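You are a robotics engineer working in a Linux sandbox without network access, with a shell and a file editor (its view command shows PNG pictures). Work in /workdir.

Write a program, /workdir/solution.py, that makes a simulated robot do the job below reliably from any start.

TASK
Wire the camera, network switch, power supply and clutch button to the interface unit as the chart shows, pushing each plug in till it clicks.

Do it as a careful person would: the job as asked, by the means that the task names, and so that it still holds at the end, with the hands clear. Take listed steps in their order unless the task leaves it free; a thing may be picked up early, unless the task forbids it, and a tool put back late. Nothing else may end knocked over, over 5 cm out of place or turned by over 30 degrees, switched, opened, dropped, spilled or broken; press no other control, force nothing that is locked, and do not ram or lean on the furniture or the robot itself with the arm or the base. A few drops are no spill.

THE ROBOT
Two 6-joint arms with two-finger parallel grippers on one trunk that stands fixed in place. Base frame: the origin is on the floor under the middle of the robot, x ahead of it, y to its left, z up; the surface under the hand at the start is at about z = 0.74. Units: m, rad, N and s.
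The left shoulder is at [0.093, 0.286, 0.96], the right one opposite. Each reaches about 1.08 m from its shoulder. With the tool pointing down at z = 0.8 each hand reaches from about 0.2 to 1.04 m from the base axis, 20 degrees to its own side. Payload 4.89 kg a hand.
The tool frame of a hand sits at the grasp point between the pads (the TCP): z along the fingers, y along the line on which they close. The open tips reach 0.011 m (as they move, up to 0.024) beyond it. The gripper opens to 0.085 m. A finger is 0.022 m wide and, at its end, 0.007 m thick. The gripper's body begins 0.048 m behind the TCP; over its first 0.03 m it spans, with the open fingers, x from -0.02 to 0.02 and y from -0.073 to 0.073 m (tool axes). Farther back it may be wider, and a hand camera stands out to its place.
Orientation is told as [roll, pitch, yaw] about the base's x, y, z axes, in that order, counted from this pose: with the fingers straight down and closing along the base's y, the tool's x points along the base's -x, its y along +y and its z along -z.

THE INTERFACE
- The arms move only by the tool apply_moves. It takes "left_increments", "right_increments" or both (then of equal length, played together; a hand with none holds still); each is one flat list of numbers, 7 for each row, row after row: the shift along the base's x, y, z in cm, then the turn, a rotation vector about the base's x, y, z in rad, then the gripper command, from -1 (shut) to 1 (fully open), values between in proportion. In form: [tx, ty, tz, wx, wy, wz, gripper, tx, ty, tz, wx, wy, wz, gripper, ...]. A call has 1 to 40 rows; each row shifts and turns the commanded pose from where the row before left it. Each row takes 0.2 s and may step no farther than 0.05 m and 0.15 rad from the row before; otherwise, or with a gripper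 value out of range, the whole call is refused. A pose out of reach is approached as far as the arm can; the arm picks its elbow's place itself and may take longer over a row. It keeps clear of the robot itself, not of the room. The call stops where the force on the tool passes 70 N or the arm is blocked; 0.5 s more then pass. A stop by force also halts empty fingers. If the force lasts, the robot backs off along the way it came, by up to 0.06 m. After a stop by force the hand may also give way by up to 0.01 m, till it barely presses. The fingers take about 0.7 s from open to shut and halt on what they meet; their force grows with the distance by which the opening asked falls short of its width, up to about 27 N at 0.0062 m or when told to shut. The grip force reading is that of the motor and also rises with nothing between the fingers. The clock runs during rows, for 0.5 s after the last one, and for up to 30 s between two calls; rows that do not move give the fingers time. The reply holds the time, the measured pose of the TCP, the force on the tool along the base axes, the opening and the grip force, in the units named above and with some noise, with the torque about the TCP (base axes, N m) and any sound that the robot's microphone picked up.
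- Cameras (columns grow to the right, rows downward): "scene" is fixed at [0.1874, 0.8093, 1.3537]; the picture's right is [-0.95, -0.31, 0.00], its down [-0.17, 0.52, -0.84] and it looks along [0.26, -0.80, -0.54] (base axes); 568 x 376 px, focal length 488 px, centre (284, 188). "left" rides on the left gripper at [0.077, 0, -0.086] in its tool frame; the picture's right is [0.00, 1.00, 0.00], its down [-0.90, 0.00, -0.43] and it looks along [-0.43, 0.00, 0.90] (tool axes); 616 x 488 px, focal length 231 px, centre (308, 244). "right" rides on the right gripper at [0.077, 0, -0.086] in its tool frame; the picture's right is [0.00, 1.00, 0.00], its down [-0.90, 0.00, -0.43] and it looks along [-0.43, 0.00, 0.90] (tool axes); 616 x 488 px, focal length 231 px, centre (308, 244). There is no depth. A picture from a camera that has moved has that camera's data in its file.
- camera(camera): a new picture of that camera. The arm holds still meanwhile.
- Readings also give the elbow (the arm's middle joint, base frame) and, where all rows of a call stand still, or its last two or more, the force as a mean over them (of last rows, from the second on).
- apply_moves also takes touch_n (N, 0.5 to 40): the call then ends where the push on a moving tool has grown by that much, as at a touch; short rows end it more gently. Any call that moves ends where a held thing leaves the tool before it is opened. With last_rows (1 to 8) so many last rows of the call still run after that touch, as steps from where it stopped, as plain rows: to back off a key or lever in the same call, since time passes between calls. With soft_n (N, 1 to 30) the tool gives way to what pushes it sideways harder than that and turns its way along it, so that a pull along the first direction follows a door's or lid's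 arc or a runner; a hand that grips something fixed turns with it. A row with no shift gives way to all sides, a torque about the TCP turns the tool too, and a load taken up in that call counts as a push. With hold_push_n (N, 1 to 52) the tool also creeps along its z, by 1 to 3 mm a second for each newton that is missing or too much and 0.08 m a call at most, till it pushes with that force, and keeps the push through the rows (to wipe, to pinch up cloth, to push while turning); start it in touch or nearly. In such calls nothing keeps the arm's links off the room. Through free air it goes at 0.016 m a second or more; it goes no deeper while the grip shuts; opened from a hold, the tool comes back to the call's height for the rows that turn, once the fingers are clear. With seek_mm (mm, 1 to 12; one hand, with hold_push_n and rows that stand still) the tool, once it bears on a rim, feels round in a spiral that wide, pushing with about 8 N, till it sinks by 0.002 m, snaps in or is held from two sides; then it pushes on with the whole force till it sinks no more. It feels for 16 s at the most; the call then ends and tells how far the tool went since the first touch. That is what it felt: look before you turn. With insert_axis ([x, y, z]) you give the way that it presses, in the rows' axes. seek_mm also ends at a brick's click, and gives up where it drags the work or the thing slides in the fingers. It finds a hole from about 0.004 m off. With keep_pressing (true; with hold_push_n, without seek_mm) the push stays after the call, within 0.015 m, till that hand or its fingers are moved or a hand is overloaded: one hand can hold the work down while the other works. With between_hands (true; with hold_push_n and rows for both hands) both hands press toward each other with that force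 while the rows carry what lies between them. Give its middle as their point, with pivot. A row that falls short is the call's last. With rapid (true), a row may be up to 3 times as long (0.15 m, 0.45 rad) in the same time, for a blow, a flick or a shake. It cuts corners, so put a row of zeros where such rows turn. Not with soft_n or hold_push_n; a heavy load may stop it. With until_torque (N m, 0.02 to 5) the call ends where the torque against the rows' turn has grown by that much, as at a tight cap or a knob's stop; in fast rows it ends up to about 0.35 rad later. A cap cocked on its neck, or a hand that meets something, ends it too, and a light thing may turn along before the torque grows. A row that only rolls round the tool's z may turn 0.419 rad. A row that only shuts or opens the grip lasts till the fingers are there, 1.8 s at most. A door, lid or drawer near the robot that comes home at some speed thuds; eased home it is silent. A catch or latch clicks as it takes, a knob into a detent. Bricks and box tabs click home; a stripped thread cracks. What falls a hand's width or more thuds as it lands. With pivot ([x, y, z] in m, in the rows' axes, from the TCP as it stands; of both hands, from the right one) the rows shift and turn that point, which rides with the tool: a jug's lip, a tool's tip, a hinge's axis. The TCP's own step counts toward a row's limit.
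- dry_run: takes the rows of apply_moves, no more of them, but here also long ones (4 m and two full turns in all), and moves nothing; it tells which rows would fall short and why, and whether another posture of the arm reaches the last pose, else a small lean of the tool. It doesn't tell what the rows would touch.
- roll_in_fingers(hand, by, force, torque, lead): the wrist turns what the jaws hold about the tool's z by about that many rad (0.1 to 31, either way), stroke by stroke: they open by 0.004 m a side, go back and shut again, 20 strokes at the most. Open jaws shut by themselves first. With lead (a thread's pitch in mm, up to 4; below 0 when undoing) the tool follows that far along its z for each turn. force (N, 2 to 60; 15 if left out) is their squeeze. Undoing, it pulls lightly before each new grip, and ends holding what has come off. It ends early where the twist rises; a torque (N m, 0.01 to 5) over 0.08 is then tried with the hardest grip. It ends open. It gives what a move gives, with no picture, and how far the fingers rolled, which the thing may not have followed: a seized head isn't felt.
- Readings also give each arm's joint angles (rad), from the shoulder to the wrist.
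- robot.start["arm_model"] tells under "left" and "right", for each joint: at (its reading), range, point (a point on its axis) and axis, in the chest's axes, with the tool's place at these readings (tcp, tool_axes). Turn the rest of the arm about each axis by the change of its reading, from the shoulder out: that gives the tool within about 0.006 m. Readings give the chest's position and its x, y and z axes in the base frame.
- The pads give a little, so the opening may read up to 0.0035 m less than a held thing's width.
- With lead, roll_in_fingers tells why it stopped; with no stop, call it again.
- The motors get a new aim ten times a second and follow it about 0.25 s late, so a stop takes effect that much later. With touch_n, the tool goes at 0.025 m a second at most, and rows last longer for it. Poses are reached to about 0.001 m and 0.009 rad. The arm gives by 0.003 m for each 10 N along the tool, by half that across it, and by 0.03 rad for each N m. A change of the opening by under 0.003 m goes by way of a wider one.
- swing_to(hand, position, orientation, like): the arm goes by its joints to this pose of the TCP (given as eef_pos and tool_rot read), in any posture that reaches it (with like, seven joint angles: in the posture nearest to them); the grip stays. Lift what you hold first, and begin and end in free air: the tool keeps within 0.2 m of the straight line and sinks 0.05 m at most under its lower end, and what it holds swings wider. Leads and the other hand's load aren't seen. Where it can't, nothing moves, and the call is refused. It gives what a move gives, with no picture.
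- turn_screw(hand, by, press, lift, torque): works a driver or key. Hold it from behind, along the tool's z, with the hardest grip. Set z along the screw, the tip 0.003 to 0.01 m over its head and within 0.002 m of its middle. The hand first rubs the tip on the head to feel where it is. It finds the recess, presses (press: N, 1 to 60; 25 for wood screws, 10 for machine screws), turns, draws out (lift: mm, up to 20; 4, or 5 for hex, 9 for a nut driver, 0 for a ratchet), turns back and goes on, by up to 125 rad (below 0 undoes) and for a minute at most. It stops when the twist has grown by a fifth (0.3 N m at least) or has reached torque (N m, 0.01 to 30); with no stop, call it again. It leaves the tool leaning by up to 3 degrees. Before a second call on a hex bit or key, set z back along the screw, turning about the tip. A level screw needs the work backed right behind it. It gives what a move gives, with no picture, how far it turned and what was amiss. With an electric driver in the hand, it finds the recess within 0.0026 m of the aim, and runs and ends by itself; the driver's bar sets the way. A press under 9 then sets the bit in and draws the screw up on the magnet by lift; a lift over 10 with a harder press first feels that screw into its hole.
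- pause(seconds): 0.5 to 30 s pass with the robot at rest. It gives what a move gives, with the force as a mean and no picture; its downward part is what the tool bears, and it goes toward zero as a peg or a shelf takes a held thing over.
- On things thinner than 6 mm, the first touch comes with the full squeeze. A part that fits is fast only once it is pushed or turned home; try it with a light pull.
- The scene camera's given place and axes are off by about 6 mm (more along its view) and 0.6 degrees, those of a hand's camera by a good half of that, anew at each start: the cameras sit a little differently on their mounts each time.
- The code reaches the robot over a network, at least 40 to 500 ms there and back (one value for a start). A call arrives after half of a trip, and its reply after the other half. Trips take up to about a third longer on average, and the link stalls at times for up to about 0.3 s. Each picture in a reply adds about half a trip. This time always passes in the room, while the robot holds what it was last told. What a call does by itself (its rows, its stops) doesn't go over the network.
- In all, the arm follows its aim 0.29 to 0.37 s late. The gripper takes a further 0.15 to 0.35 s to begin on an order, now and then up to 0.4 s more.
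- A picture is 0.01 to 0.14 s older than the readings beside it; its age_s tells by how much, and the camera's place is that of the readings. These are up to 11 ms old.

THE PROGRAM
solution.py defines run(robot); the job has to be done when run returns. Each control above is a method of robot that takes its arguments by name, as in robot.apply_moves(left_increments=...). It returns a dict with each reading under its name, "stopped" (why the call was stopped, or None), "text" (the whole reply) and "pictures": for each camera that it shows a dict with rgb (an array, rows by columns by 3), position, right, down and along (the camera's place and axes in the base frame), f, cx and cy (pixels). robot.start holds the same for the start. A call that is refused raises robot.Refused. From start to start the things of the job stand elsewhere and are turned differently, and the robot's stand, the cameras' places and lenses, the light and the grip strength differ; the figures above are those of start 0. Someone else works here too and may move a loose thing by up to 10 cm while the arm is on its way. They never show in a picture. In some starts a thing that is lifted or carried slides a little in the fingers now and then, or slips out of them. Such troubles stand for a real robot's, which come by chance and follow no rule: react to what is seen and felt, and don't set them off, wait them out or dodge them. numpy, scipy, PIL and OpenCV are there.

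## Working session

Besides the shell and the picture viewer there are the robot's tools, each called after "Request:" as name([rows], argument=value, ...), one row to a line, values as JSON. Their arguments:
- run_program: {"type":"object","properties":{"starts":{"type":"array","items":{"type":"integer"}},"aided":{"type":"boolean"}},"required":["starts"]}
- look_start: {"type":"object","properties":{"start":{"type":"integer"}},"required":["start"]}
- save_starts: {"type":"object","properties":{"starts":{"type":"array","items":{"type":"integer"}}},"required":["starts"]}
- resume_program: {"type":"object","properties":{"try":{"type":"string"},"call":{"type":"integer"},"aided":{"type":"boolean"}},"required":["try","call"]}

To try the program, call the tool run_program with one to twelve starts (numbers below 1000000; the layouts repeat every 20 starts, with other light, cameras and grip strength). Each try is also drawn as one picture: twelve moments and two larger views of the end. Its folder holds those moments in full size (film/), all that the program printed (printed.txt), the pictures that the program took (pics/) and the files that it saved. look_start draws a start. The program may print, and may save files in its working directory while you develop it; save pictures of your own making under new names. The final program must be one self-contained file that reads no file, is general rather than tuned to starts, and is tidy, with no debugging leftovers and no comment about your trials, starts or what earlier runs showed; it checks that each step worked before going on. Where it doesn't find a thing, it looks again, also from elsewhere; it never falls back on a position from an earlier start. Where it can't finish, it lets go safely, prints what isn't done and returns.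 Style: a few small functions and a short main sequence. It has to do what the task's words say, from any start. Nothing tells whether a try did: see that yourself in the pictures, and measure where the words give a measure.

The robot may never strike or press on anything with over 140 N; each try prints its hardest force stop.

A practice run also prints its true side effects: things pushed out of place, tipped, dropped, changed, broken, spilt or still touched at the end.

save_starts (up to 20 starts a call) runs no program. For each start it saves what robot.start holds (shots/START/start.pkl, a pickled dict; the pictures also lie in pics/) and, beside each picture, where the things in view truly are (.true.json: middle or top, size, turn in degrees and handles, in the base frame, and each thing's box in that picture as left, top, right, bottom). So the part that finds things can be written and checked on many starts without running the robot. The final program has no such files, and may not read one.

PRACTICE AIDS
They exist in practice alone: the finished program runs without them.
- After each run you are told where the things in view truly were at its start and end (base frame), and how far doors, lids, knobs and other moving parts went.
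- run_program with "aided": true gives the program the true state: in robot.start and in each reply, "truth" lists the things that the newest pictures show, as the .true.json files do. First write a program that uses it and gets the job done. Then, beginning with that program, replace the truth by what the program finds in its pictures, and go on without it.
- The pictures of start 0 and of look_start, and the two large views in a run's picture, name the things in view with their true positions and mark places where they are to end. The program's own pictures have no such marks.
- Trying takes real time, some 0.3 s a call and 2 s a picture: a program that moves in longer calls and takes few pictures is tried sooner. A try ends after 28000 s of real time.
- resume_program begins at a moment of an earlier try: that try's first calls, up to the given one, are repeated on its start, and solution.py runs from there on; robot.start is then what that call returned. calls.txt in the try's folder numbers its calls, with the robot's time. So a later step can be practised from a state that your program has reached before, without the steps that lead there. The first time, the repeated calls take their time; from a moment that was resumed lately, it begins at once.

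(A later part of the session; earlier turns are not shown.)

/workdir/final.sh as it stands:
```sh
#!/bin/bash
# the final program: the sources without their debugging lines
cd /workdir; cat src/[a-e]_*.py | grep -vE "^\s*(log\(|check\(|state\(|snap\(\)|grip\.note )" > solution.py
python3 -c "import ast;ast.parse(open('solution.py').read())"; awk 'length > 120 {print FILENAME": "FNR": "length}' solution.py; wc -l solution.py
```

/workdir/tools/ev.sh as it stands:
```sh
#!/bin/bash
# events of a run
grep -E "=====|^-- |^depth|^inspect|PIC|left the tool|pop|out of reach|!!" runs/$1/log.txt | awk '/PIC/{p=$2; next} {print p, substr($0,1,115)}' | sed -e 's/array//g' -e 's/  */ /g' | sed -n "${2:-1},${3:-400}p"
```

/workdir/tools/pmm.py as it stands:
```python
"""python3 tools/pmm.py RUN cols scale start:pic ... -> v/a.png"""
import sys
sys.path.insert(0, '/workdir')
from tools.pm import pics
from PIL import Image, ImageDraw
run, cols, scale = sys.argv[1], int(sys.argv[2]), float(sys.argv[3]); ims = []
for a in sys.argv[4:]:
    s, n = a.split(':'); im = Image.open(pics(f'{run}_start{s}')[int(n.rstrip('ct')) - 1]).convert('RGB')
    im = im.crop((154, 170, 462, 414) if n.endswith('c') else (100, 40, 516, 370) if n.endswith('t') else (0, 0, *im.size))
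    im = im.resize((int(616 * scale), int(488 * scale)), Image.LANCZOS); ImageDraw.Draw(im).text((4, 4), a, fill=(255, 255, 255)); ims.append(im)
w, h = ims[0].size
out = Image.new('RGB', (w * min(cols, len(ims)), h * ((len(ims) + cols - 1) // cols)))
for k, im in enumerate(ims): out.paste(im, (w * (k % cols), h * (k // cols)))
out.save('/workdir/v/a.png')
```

```bash
cd /workdir; ./final.sh; python3 tools/brief.py 028; python3 tools/pmm.py 028 5 0.62 91:20t 91:23 91:24t 71:23 71:24t 31:23 31:24t 51:23 51:24t 11:23 11:24t 82:24t 42:24t 22:24t 22:23
```

```text
1058 solution.py
11 |Y: L0 L Bu27 d Pu30 ok Bd34 d Pd37 ok |B: Pu41 ok Pd45 ok |R: L Bu53 d lost58 Pu59 ok lost65 R lost71 R! Pd75 ok |G: L Pu83 ok Bd87 d Pd90 ok
22 |Y: L Bu25 d Pu28 ok Bd32 d Pd35 ok |B: Pu39 ok Pd43 ok |R: L Pu51 ok Pd55 ok |G: L Pu63 ok Pd67 ok
31 |Y: L0 L Bu27 d Pu30 ok Bd34 d Pd37 ok |B: Pu41 ok Pd45 ok |R: L Bu53 d Pu56 ok Bd60 d Pd63 ok |G: L Pu71 ok Bd75 d Pd78 ok
42 |Y: L Bu25 d Pu28 ok Pd32 ok |B: Pu36 ok Pd40 ok |R: L Pu48 ok Pd52 ok |G: L Pu60 ok Pd64 ok
51 |Y: L0 L0 Pru25 ok Pd29 ok |B: L0 L0 Pu37 x tx tx tok Pd41 ok |R: L Pu49 ok Pd53 ok |G: L Pu61 ok Pd65 ok
71 |Y: L0 L Bu27 d Pu30 ok Bd34 d Pd37 ok |B: Pu41 ok Pd45 ok |R: L Bu53 d Pu56 ok Bd60 d Pd63 ok |G: L Pu71 ok Bd75 d Pd78 ok
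82 |Y: L Bu25 d Pu28 ok Pd32 ok |B: Pu36 ok Pd40 ok |R: L Pu48 ok Pd52 ok |G: L Pu60 ok Pd64 ok
91 |Y: L0 L Bu27 d! Bd29 d Bu32 L Pu37 ok Bd41 d Pd44 ok |B: Pu48 ok Pd52 ok |R: L Bu60 d Pu63 ok lost69 R! lost75 R! lost81 R! |G: L Pu89 ok Pd93 ok |R: lost102 R! lost108 R! lost114 R0 lost122 R! lost128 R0 lost133 R0 lost141 R0 lost146 R0 lost151 R0
```

View /workdir/v/a.png

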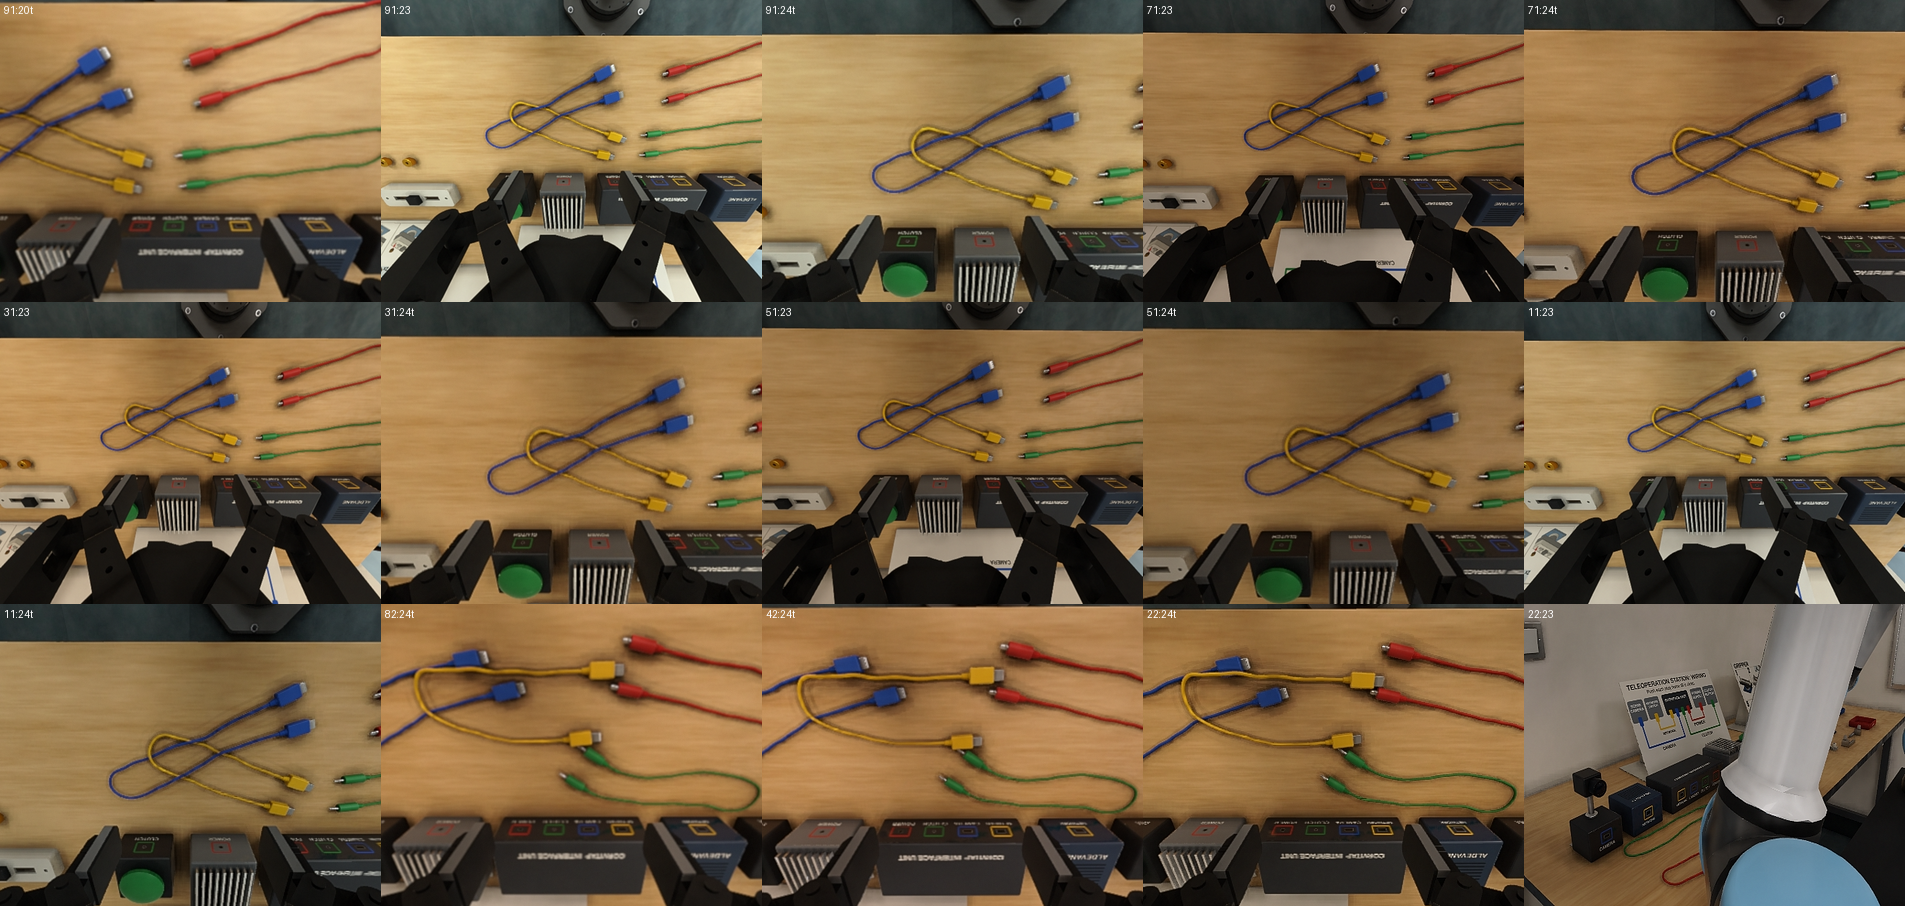

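```bash
cd /workdir && tools/ev.sh 028_start91 1 70 | grep -v "^PIC[0-9]* depth" | head -60; python3 tools/pmm.py 028 6 0.52 91:25 91:26t 91:34 91:36t 91:45t 91:52 91:56t 91:58 91:59t 91:60t 91:61 91:62t 91:63t 91:65 91:66 91:70 91:71 91:72 11:25 11:26t 11:49t 11:51 11:52t 11:53t 11:54 11:55 11:59 11:62 11:66 11:68
```

```text
PIC20 ===== found yellow 2 of 2
PIC22 -- traced 54 33.25 [ 0.5359 -0.2608 0.743 ]
PIC22 -- no way 16
PIC24 -- traced 54 33.25 [ 0.5132 -0.2489 0.743 ]
PIC24 -- drag right [ 0.5414 -0.2982 0.743 ] [0.8392 0. 0. ] 1 4 0.05249999999999999
PIC24 -- moved True
PIC26 ===== found yellow 2 of 2
PIC27 ===== ('yellow', 'unit') BLOCKED
PIC27 -- drag right [ 0.534 -0.014 0.743] [1.449 0. 0. ] 4 0 (0.054, ([0.4851, 0.1901, 0.747 ]), np.float64(1.
PIC27 -- moved False
PIC29 ===== ('yellow', 'device') BLOCKED
PIC29 -- drag left [ 0.4666 -0.0002 0.743 ] [1.3593 0. 0. ] 4 0 (0.10200000000000001, ([0.4951, 0.1601, 0.74
PIC29 -- moved True
PIC31 ===== found yellow 2 of 2
PIC32 ===== ('yellow', 'unit') BLOCKED
PIC34 -- traced 54 33.25 [ 0.4075 -0.0358 0.743 ]
PIC34 -- drag right [ 0.3987 -0.0801 0.743 ] [-1.1023 0. 0. ] 1 4 0.004500000000000004
PIC34 -- moved True
PIC36 ===== found yellow 2 of 2
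PIC37 ===== ('yellow', 'unit') ('right', ([1.5812, 0.1 , 0. ]))
PIC40 ===== found yellow 1 of 1
PIC41 ===== ('yellow', 'device') BLOCKED
PIC41 -- drag right [ 0.4609 -0.0102 0.743 ] [-1.1062 0. 0. ] 4 0 (0.078, ([0.4951, 0.1101, 0.747 ]), np.f
PIC41 -- moved True
PIC43 ===== found yellow 1 of 1
PIC44 ===== ('yellow', 'device') ('left', ([1.5659, 0.1 , 0. ]))
PIC47 ===== found blue 2 of 2
PIC48 ===== ('blue', 'unit') ('right', ([2.4133, 0.1 , 0. ]))
PIC51 ===== found blue 1 of 1
PIC52 ===== ('blue', 'device') ('left', ([1.8845, 0.32 , 0. ]))
PIC55 ===== found red 2 of 2
PIC57 -- traced 55 33.75 [0.3664 0.2032 0.743 ]
PIC57 -- drag left [0.394 0.2474 0.743 ] [-0.6149 0. 0. ] 1 4 0.0345
PIC57 -- moved True
PIC59 ===== found red 2 of 2
PIC60 ===== ('red', 'unit') BLOCKED
PIC60 -- drag left [0.5115 0.1565 0.743 ] [-1.0728 0. 0. ] 4 0 (0.17400000000000002, ([ 0.5651, -0.0899, 0
PIC60 -- moved True
PIC62 ===== found red 2 of 2
PIC63 ===== ('red', 'unit') ('right', ([-1.6381, 0.1 , 0. ]))
PIC69 ===== found red 0 of 1
PIC70 -- traced from socket 37 (([0.4727, 0.0244, 0.743 ]), np.float64(-1.7508965462854473))
PIC70 -- drag right [0.4727 0.0244 0.743 ] [1.3907 0. 0. ] 3 0 36
PIC70 -- moved False
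PIC75 ===== found red 0 of 1
PIC76 -- traced from socket 37 (([ 0.4446, -0.0436, 0.743 ]), np.float64(-1.1473158035637772))
PIC76 -- drag right [ 0.4446 -0.0436 0.743 ] [-1.1473 0. 0. ] 3 0 36
PIC76 -- moved False
PIC81 ===== found red 0 of 1
PIC82 -- traced from socket 37 (([ 0.4432, -0.0464, 0.743 ]), np.float64(-1.048530557774568))
PIC82 -- drag right [ 0.4684 -0.071 0.743 ] [-0.3985 0. 0. ] 3 0 30
PIC82 -- moved False
PIC84 ===== found green 2 of 2
PIC86 -- traced 65 43.5 [0.5714 0.2393 0.743 ]
PIC86 -- drag left [0.5799 0.2507 0.743 ] [-1.5465 0. 0. ] 1 4 0.04500000000000001
PIC86 -- moved True
PIC88 ===== found green 2 of 2
PIC89 ===== ('green', 'unit') ('left', ([-1.9647, 0.1 , 0. ]))
PIC92 ===== found green 1 of 1
PIC93 ===== ('green', 'device') ('right', ([-1.3764, 0.1 , 0. ]))
```

View /workdir/v/a.png

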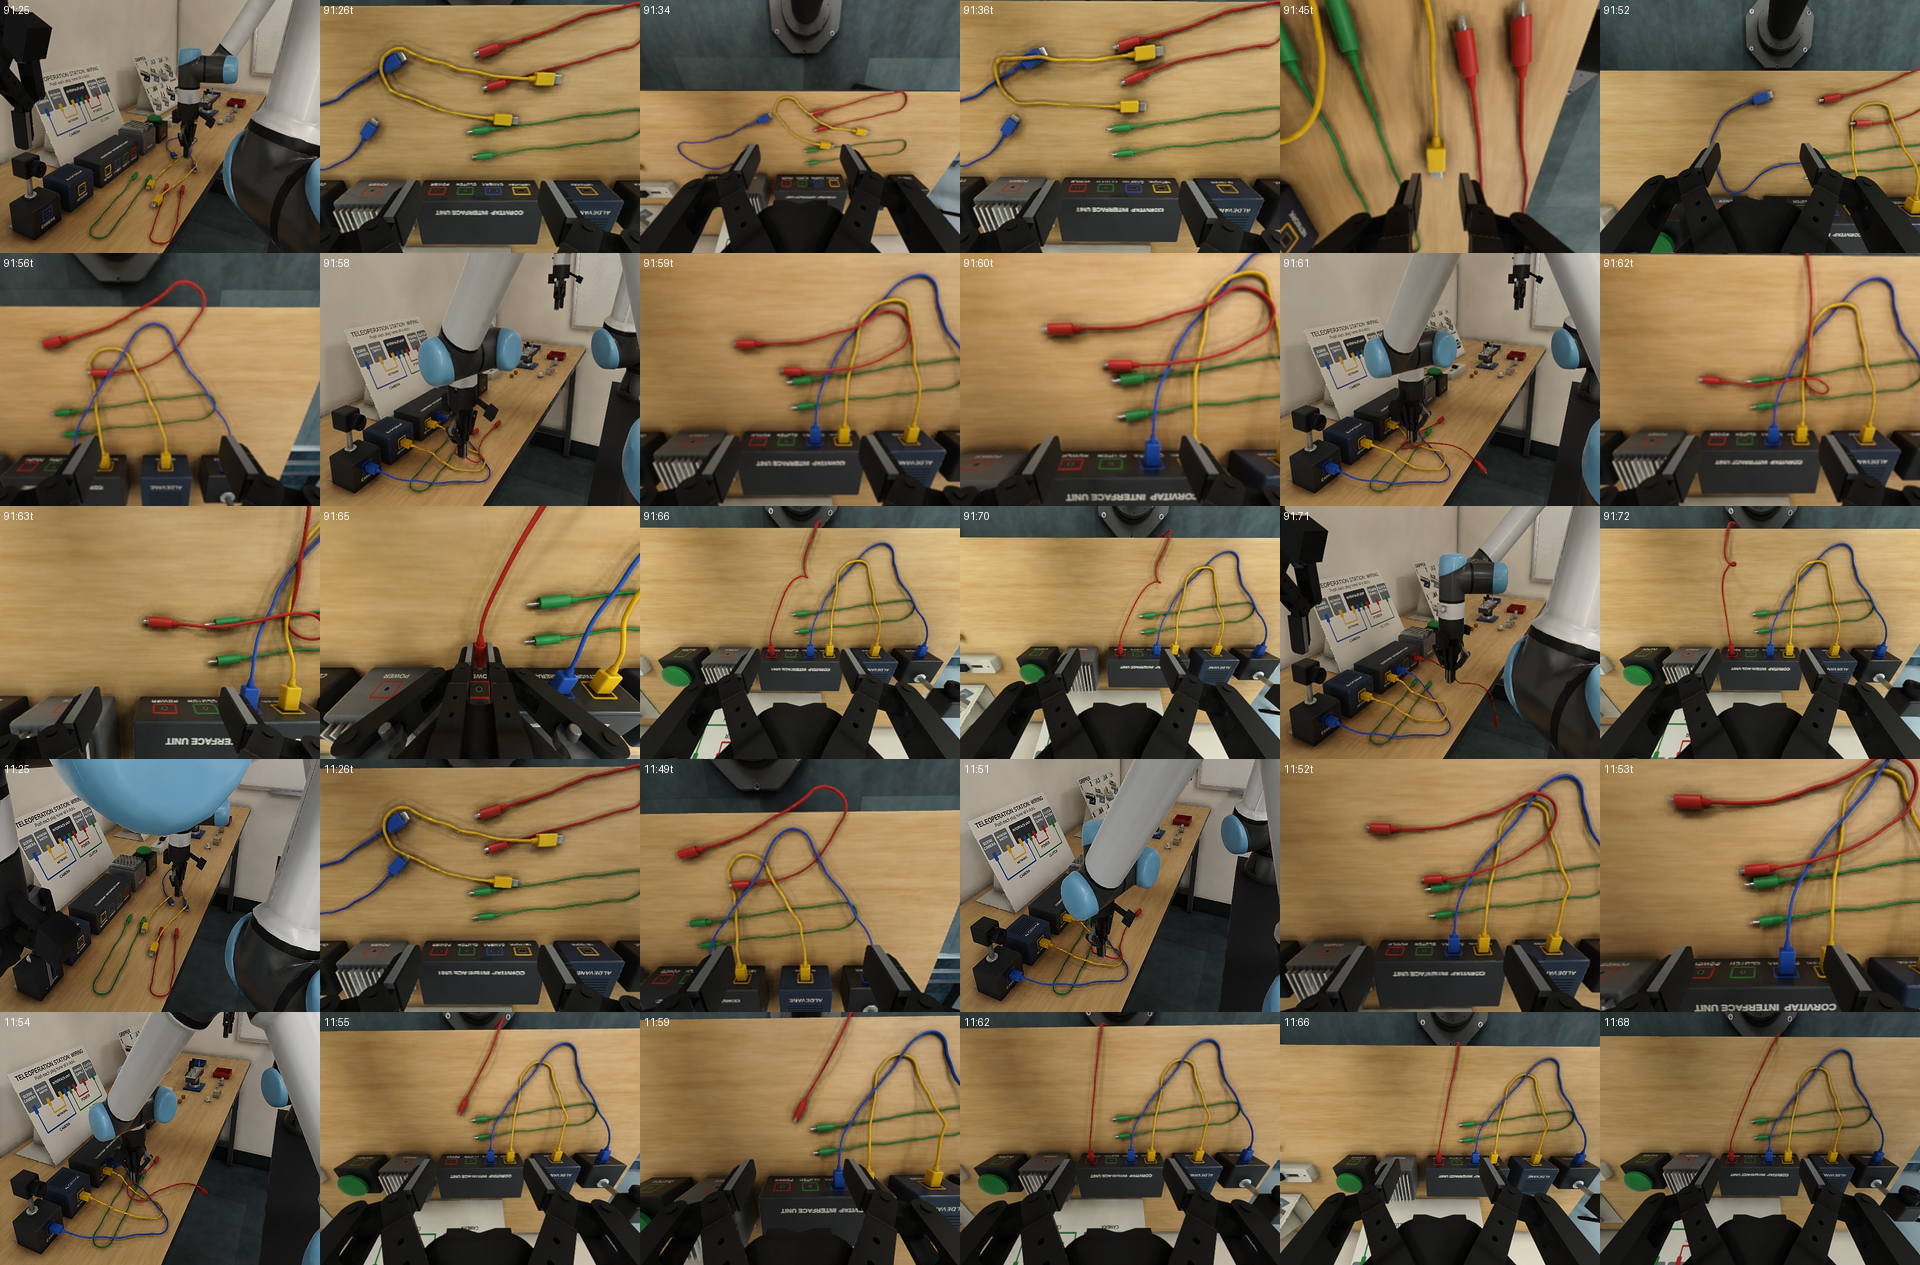

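```bash
cd /workdir && awk '/traced from socket/{c=1} c&&c<16{print substr($0,1,200); c++}' runs/028_start91/log.txt | grep -v dry | head -62; echo; awk '/traced from socket/{c=1} c&&c<17{print substr($0,1,200); c++}' runs/028_start11/log.txt | grep -v dry; python3 tools/pmm.py 028 4 0.78 91:70t 91:71 91:76t 91:77 91:82t 91:83 91:103t 91:104 11:66t 11:67 11:72t 11:73
```

```text
-- traced from socket 37 (array([0.4727, 0.0244, 0.743 ]), np.float64(-1.7508965462854473))
-- drag right [0.4727 0.0244 0.743 ] [1.3907 0.     0.    ] 3 0 36
#356 t731/1120 r n13 [0.4727, 0.0248, 0.8995] [-0.003, 0.007, 1.391] F [-0.7, -0.3, 0.0] op 0.0178 
#357 t733/1121 r n8 [0.4719, 0.0245, 0.7833] [-0.002, 0.005, 1.39] F [0.3, 0.2, 1.0] op 0.0178 
#358 t734/1122 r n1 [0.473, 0.025, 0.7846] [-0.002, 0.005, 1.39] F [-0.7, -0.5, -0.6] op 0.0178 
#359 t737/1124 r n9 [0.4725, 0.0248, 0.7642] [-0.002, 0.005, 1.39] F [-0.4, 0.2, 0.0] op 0.0178 {'touch_n': 4} stopped in row 9 (right hand): the force on the tool changed by as much as was asked; the
#360 t738/1126 r n2 [0.4725, 0.0248, 0.7642] [-0.002, 0.005, 1.39] F [-0.12, -0.05, 0.16] op 0.0015 
#361 t739/1129 r n2 [0.4728, 0.025, 0.7824] [-0.002, 0.005, 1.39] F [0.3, -0.6, -0.2] op 0.0015 
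#362 t748/1141 r n40 [0.5017, -0.1387, 0.8899] [0.004, -0.004, 1.39] F [0.9, 0.8, -1.8] op 0.0015 {'touch_n': 4}
#363 t750/1145 r n40 [0.5052, -0.1547, 0.8992] [0.003, -0.004, 1.391] F [1.9, 2.8, -1.6] op 0.0015 {'touch_n': 4} stopped in row 6 (right hand): the force on the tool changed by as much as was asked; 
#364 t753/1150 r n14 [0.4717, 0.0232, 0.8048] [-0.004, -0.002, 1.389] F [1.0, -0.2, 0.0] op 0.0015 
-- moved False
#365 PIC71 scene
#366 t755/1154 r n2 [0.4719, 0.0231, 0.8045] [-0.002, -0.002, 1.389] F [-0.2, -0.09, 0.09] op 0.0176 
#367 t757/1156 r n4 [0.4713, 0.0226, 0.8536] [-0.004, 0.0, 1.389] F [0.2, 0.7, 0.9] op 0.0176 
-- traced from socket 37 (array([ 0.4446, -0.0436,  0.743 ]), np.float64(-1.1473158035637772))
-- drag right [ 0.4446 -0.0436  0.743 ] [-1.1473  0.      0.    ] 3 0 36
#382 t797/1195 r n11 [0.4427, -0.0442, 0.9016] [-0.005, -0.002, -1.15] F [0.5, -0.2, -0.1] op 0.0175 
#383 t799/1197 r n8 [0.4422, -0.0438, 0.7874] [-0.007, -0.002, -1.148] F [0.1, 0.1, -1.0] op 0.0175 
#384 t800/1198 r n1 [0.4445, -0.0439, 0.7845] [-0.007, -0.002, -1.148] F [0.4, -0.4, -0.2] op 0.0175 
#385 t803/1199 r n9 [0.4443, -0.0439, 0.7644] [-0.007, 0.0, -1.148] F [-0.9, 1.2, -0.6] op 0.0175 {'touch_n': 4} stopped in row 9 (right hand): the force on the tool changed by as much as was asked; t
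#386 t804/1201 r n2 [0.4443, -0.0439, 0.7643] [-0.005, 0.0, -1.148] F [-0.11, -0.1, -0.17] op 0.0 
-- moved False
#387 PIC77 scene
#388 t806/1204 r n2 [0.4443, -0.0439, 0.7644] [-0.005, 0.0, -1.148] F [-0.12, 0.17, -0.01] op 0.018 
#389 t808/1206 r n4 [0.4453, -0.0436, 0.8135] [-0.005, 0.0, -1.148] F [-0.1, -0.3, 0.7] op 0.018 
#390 t809/1207 r n3 [0.4361, -0.0436, 0.8994] [-0.005, 0.0, -1.148] F [0.8, 0.2, -0.7] op 0.018 
STATE 390 {'sockets': {('red', 'unit'): [0.66511, -0.07782, 0.78005], ('green', 'unit'): [0.66498, -0.02589, 0.78017], ('blue', 'unit'): [0.665, 0.02608, 0.78017], ('yellow', 'unit'): [0.66533, 0.0782
#391 t812/1209 r n13 [0.5458, 0.0004, 0.9587] [0.003, 0.0, 0.0] F [-0.06, 0.19, 0.28] op 0.0852 
#392 PIC78 right
-- traced from socket 37 (array([ 0.4432, -0.0464,  0.743 ]), np.float64(-1.048530557774568))
-- drag right [ 0.4684 -0.071   0.743 ] [-0.3985  0.      0.    ] 3 0 30
#404 t846/1243 r n4 [0.4661, -0.07, 0.8993] [0.005, -0.005, -0.398] F [0.1, -0.2, 0.1] op 0.0191 
#405 t848/1245 r n8 [0.4675, -0.0716, 0.7848] [0.004, -0.004, -0.396] F [0.2, -0.2, 0.5] op 0.0191 
#406 t851/1247 r n9 [0.4689, -0.0708, 0.7641] [0.004, -0.004, -0.396] F [-0.3, -1.0, 0.6] op 0.0191 {'touch_n': 4} stopped in row 9 (right hand): the force on the tool changed by as much as was asked;
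#407 t853/1249 r n2 [0.4688, -0.0708, 0.7641] [0.006, -0.004, -0.396] F [-0.16, -0.07, 0.1] op 0.0001 
-- moved False
#408 PIC83 scene
#409 t854/1252 r n2 [0.4689, -0.0708, 0.7642] [0.006, -0.004, -0.396] F [0.18, -0.03, 0.05] op 0.0178 
#410 t856/1253 r n4 [0.4682, -0.0713, 0.8141] [0.006, -0.004, -0.396] F [-0.4, 0.5, 0.0] op 0.0178 
#411 t857/1254 r n3 [0.4588, -0.0722, 0.8993] [0.006, -0.006, -0.396] F [0.9, -0.2, 0.0] op 0.0178 
STATE 411 {'sockets': {('red', 'unit'): [0.66511, -0.07782, 0.78005], ('green', 'unit'): [0.66498, -0.02589, 0.78017], ('blue', 'unit'): [0.665, 0.02608, 0.78017], ('yellow', 'unit'): [0.66533, 0.0782
#412 t859/1255 r n6 [0.5451, -0.0002, 0.9597] [0.002, 0.007, -0.003] F [0.1, 0.23, 0.7] op 0.0853 
#413 PIC84 right
  ?survey green at [0.6088 0.0078 0.747 ] yaw -83 pitch -0.0 m 0.89 ERR [-0.9 -0.1  0. ] yaw 0 true tilt 90 z [0.74, 0.754]
-- traced from socket 37 (array([ 0.4443, -0.0553,  0.743 ]), np.float64(-1.1481497978896003))
-- drag right [ 0.4796 -0.0845  0.743 ] [-0.1981  0.      0.    ] 3 0 28
#504 t1069/1534 r n3 [0.4804, -0.0836, 0.9001] [-0.004, 0.009, -0.199] F [-0.7, 0.3, 0.6] op 0.018 
#505 t1071/1537 r n8 [0.4801, -0.0838, 0.7838] [-0.004, 0.009, -0.199] F [0.1, -1.0, -0.1] op 0.018 
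#506 t1074/1541 r n9 [0.4791, -0.0841, 0.7644] [-0.004, 0.009, -0.199] F [0.5, 0.1, 0.1] op 0.0174 {'touch_n': 4} stopped in row 9 (right hand): the force on the tool changed by as much as was asked; 
#507 t1075/1545 r n2 [0.4791, -0.0841, 0.7643] [-0.004, 0.009, -0.199] F [0.04, 0.15, 0.1] op 0.0001 
-- moved False
#508 PIC104 scene
#509 t1077/1550 r n2 [0.4791, -0.0841, 0.7644] [-0.004, 0.009, -0.199] F [0.0, -0.2, -0.13] op 0.0184 
#510 t1078/1552 r n4 [0.4796, -0.084, 0.813] [-0.002, 0.007, -0.199] F [-0.1, -0.1, 0.1] op 0.0184 
#511 t1080/1553 r n3 [0.4702, -0.0823, 0.9006] [-0.002, 0.007, -0.199] F [0.1, 0.7, 0.6] op 0.0184 
STATE 511 {'sockets': {('red', 'unit'): [0.66511, -0.07782, 0.78005], ('green', 'unit'): [0.66498, -0.02589, 0.78017], ('blue', 'unit'): [0.665, 0.02608, 0.78017], ('yellow', 'unit'): [0.66533, 0.0782
#512 t1082/1555 r n6 [0.5447, -0.0002, 0.9599] [0.007, 0.0, -0.002] F [0.38, 0.81, 0.01] op 0.0847 
#513 PIC105 right
#514 t1087/1564 r n8 [0.5661, -0.2015, 0.9411] [0.007, -0.002, -0.004] F [-0.06, -1.02, 0.02] op 0.0847 
-- traced from socket 37 (array([ 0.4447, -0.0547,  0.743 ]), np.float64(-1.1483235339479045))
-- drag right [ 0.4918 -0.086   0.743 ] [-0.1483  0.      0.    ] 3 0 26

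-- traced from socket 47 (array([ 0.3764, -0.0365,  0.743 ]), np.float64(0.09924197196812956))
-- drag right [ 0.3764 -0.0365  0.743 ] [0.0992 0.     0.    ] 3 0 46
#329 t666/1081 r n5 [0.3756, -0.0331, 0.8939] [0.002, 0.002, 0.103] F [-0.9, -0.1, -0.9] op 0.0184 
#330 t668/1083 r n8 [0.3766, -0.0345, 0.7797] [0.004, 0.005, 0.105] F [-0.1, -0.1, 0.7] op 0.0184 
#331 t669/1083 r n1 [0.3774, -0.0354, 0.7831] [0.004, 0.003, 0.105] F [-0.7, -1.4, 0.5] op 0.0184 
#332 t670/1084 r n1 [0.3763, -0.0357, 0.784] [0.004, 0.003, 0.103] F [-0.6, -0.1, -0.1] op 0.0184 
#333 t673/1085 r n9 [0.3755, -0.0362, 0.7641] [0.004, 0.005, 0.103] F [0.6, -0.5, -0.6] op 0.0184 {'touch_n': 4} stopped in row 9 (right hand): the force on the tool changed by as much as was asked; t
#334 t674/1088 r n2 [0.3755, -0.0362, 0.7642] [0.004, 0.003, 0.103] F [0.16, -0.4, 0.22] op 0.0028 
#335 t676/1090 r n2 [0.3767, -0.037, 0.783] [0.004, 0.003, 0.103] F [0.3, 0.3, 0.4] op 0.0028 
#336 t684/1106 r n40 [0.4711, -0.0734, 0.9503] [-0.003, 0.0, 0.105] F [0.1, 0.0, 0.2] op 0.0028 {'touch_n': 4}
#337 t693/1121 r n40 [0.4867, 0.0481, 0.8629] [-0.002, -0.007, 0.104] F [-0.7, 0.6, 0.0] op 0.0028 {'touch_n': 4}
#338 t698/1131 r n22 [0.4856, 0.1034, 0.7746] [-0.002, -0.009, 0.104] F [-0.4, -0.7, 0.9] op 0.0028 {'touch_n': 4}
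-- moved True
#339 PIC67 scene
#340 t700/1136 r n2 [0.4856, 0.1034, 0.7747] [-0.002, -0.007, 0.104] F [-0.12, 0.15, 0.38] op 0.0176 
#341 t701/1138 r n4 [0.4852, 0.1031, 0.8273] [-0.002, -0.007, 0.104] F [-0.4, -0.8, -0.2] op 0.0176 
-- traced from socket 51 (array([0.3732, 0.0312, 0.743 ]), np.float64(0.3475629346591379))
#355 t740/1181 r n14 [0.4193, -0.6001, 1.0533] [0.002, -0.005, 0.005] F [0.0, 0.7, 0.0] op 0.0853 
-- drag left [0.4075 0.0277 0.743 ] [-0.4524  0.      0.    ] 3 0 44
#357 t745/1183 l n15 [0.4091, 0.0284, 0.8999] [-0.004, -0.012, -0.457] F [-1.2, 1.2, 0.3] op 0.0179 
#358 t748/1186 l n8 [0.4056, 0.0262, 0.7837] [-0.004, -0.012, -0.457] F [0.2, 0.9, -0.4] op 0.0179 
#359 t749/1186 l n1 [0.4068, 0.0269, 0.785] [0.001, 0.004, -0.45] F [0.0, -0.6, -0.6] op 0.0179 
#360 t752/1190 l n9 [0.4079, 0.0275, 0.7642] [0.0, 0.005, -0.448] F [-0.1, -0.2, 0.4] op 0.0179 {'touch_n': 4} stopped in row 9 (left hand): the force on the tool changed by as much as was asked; the 
#361 t753/1192 l n2 [0.4079, 0.0275, 0.7642] [0.0, 0.005, -0.448] F [-0.08, -0.23, -0.03] op 0.0025 
#362 t754/1194 l n2 [0.4072, 0.0271, 0.7812] [0.0, 0.005, -0.448] F [1.5, 0.1, -0.2] op 0.0025 
#363 t763/1207 l n40 [0.4751, -0.0605, 0.9448] [0.007, -0.002, -0.457] F [0.3, 0.8, -1.3] op 0.0025 {'touch_n': 4}
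#364 t765/1211 l n40 [0.4882, -0.0762, 0.9736] [0.007, 0.0, -0.457] F [2.1, 0.1, -1.7] op 0.0025 {'touch_n': 4} stopped in row 9 (left hand): the force on the tool changed by as much as was asked; the
#365 t769/1216 l n15 [0.4083, 0.0291, 0.8062] [0.0, -0.009, -0.457] F [0.7, 0.6, -0.1] op 0.0025 
-- moved False
#366 PIC73 scene
#367 t771/1220 l n2 [0.4086, 0.0288, 0.8052] [0.0, -0.009, -0.457] F [0.2, -0.04, 0.03] op 0.0183 
#368 t772/1222 l n4 [0.4082, 0.0294, 0.8589] [0.0, -0.009, -0.457] F [0.4, -0.7, -0.2] op 0.0183 
```

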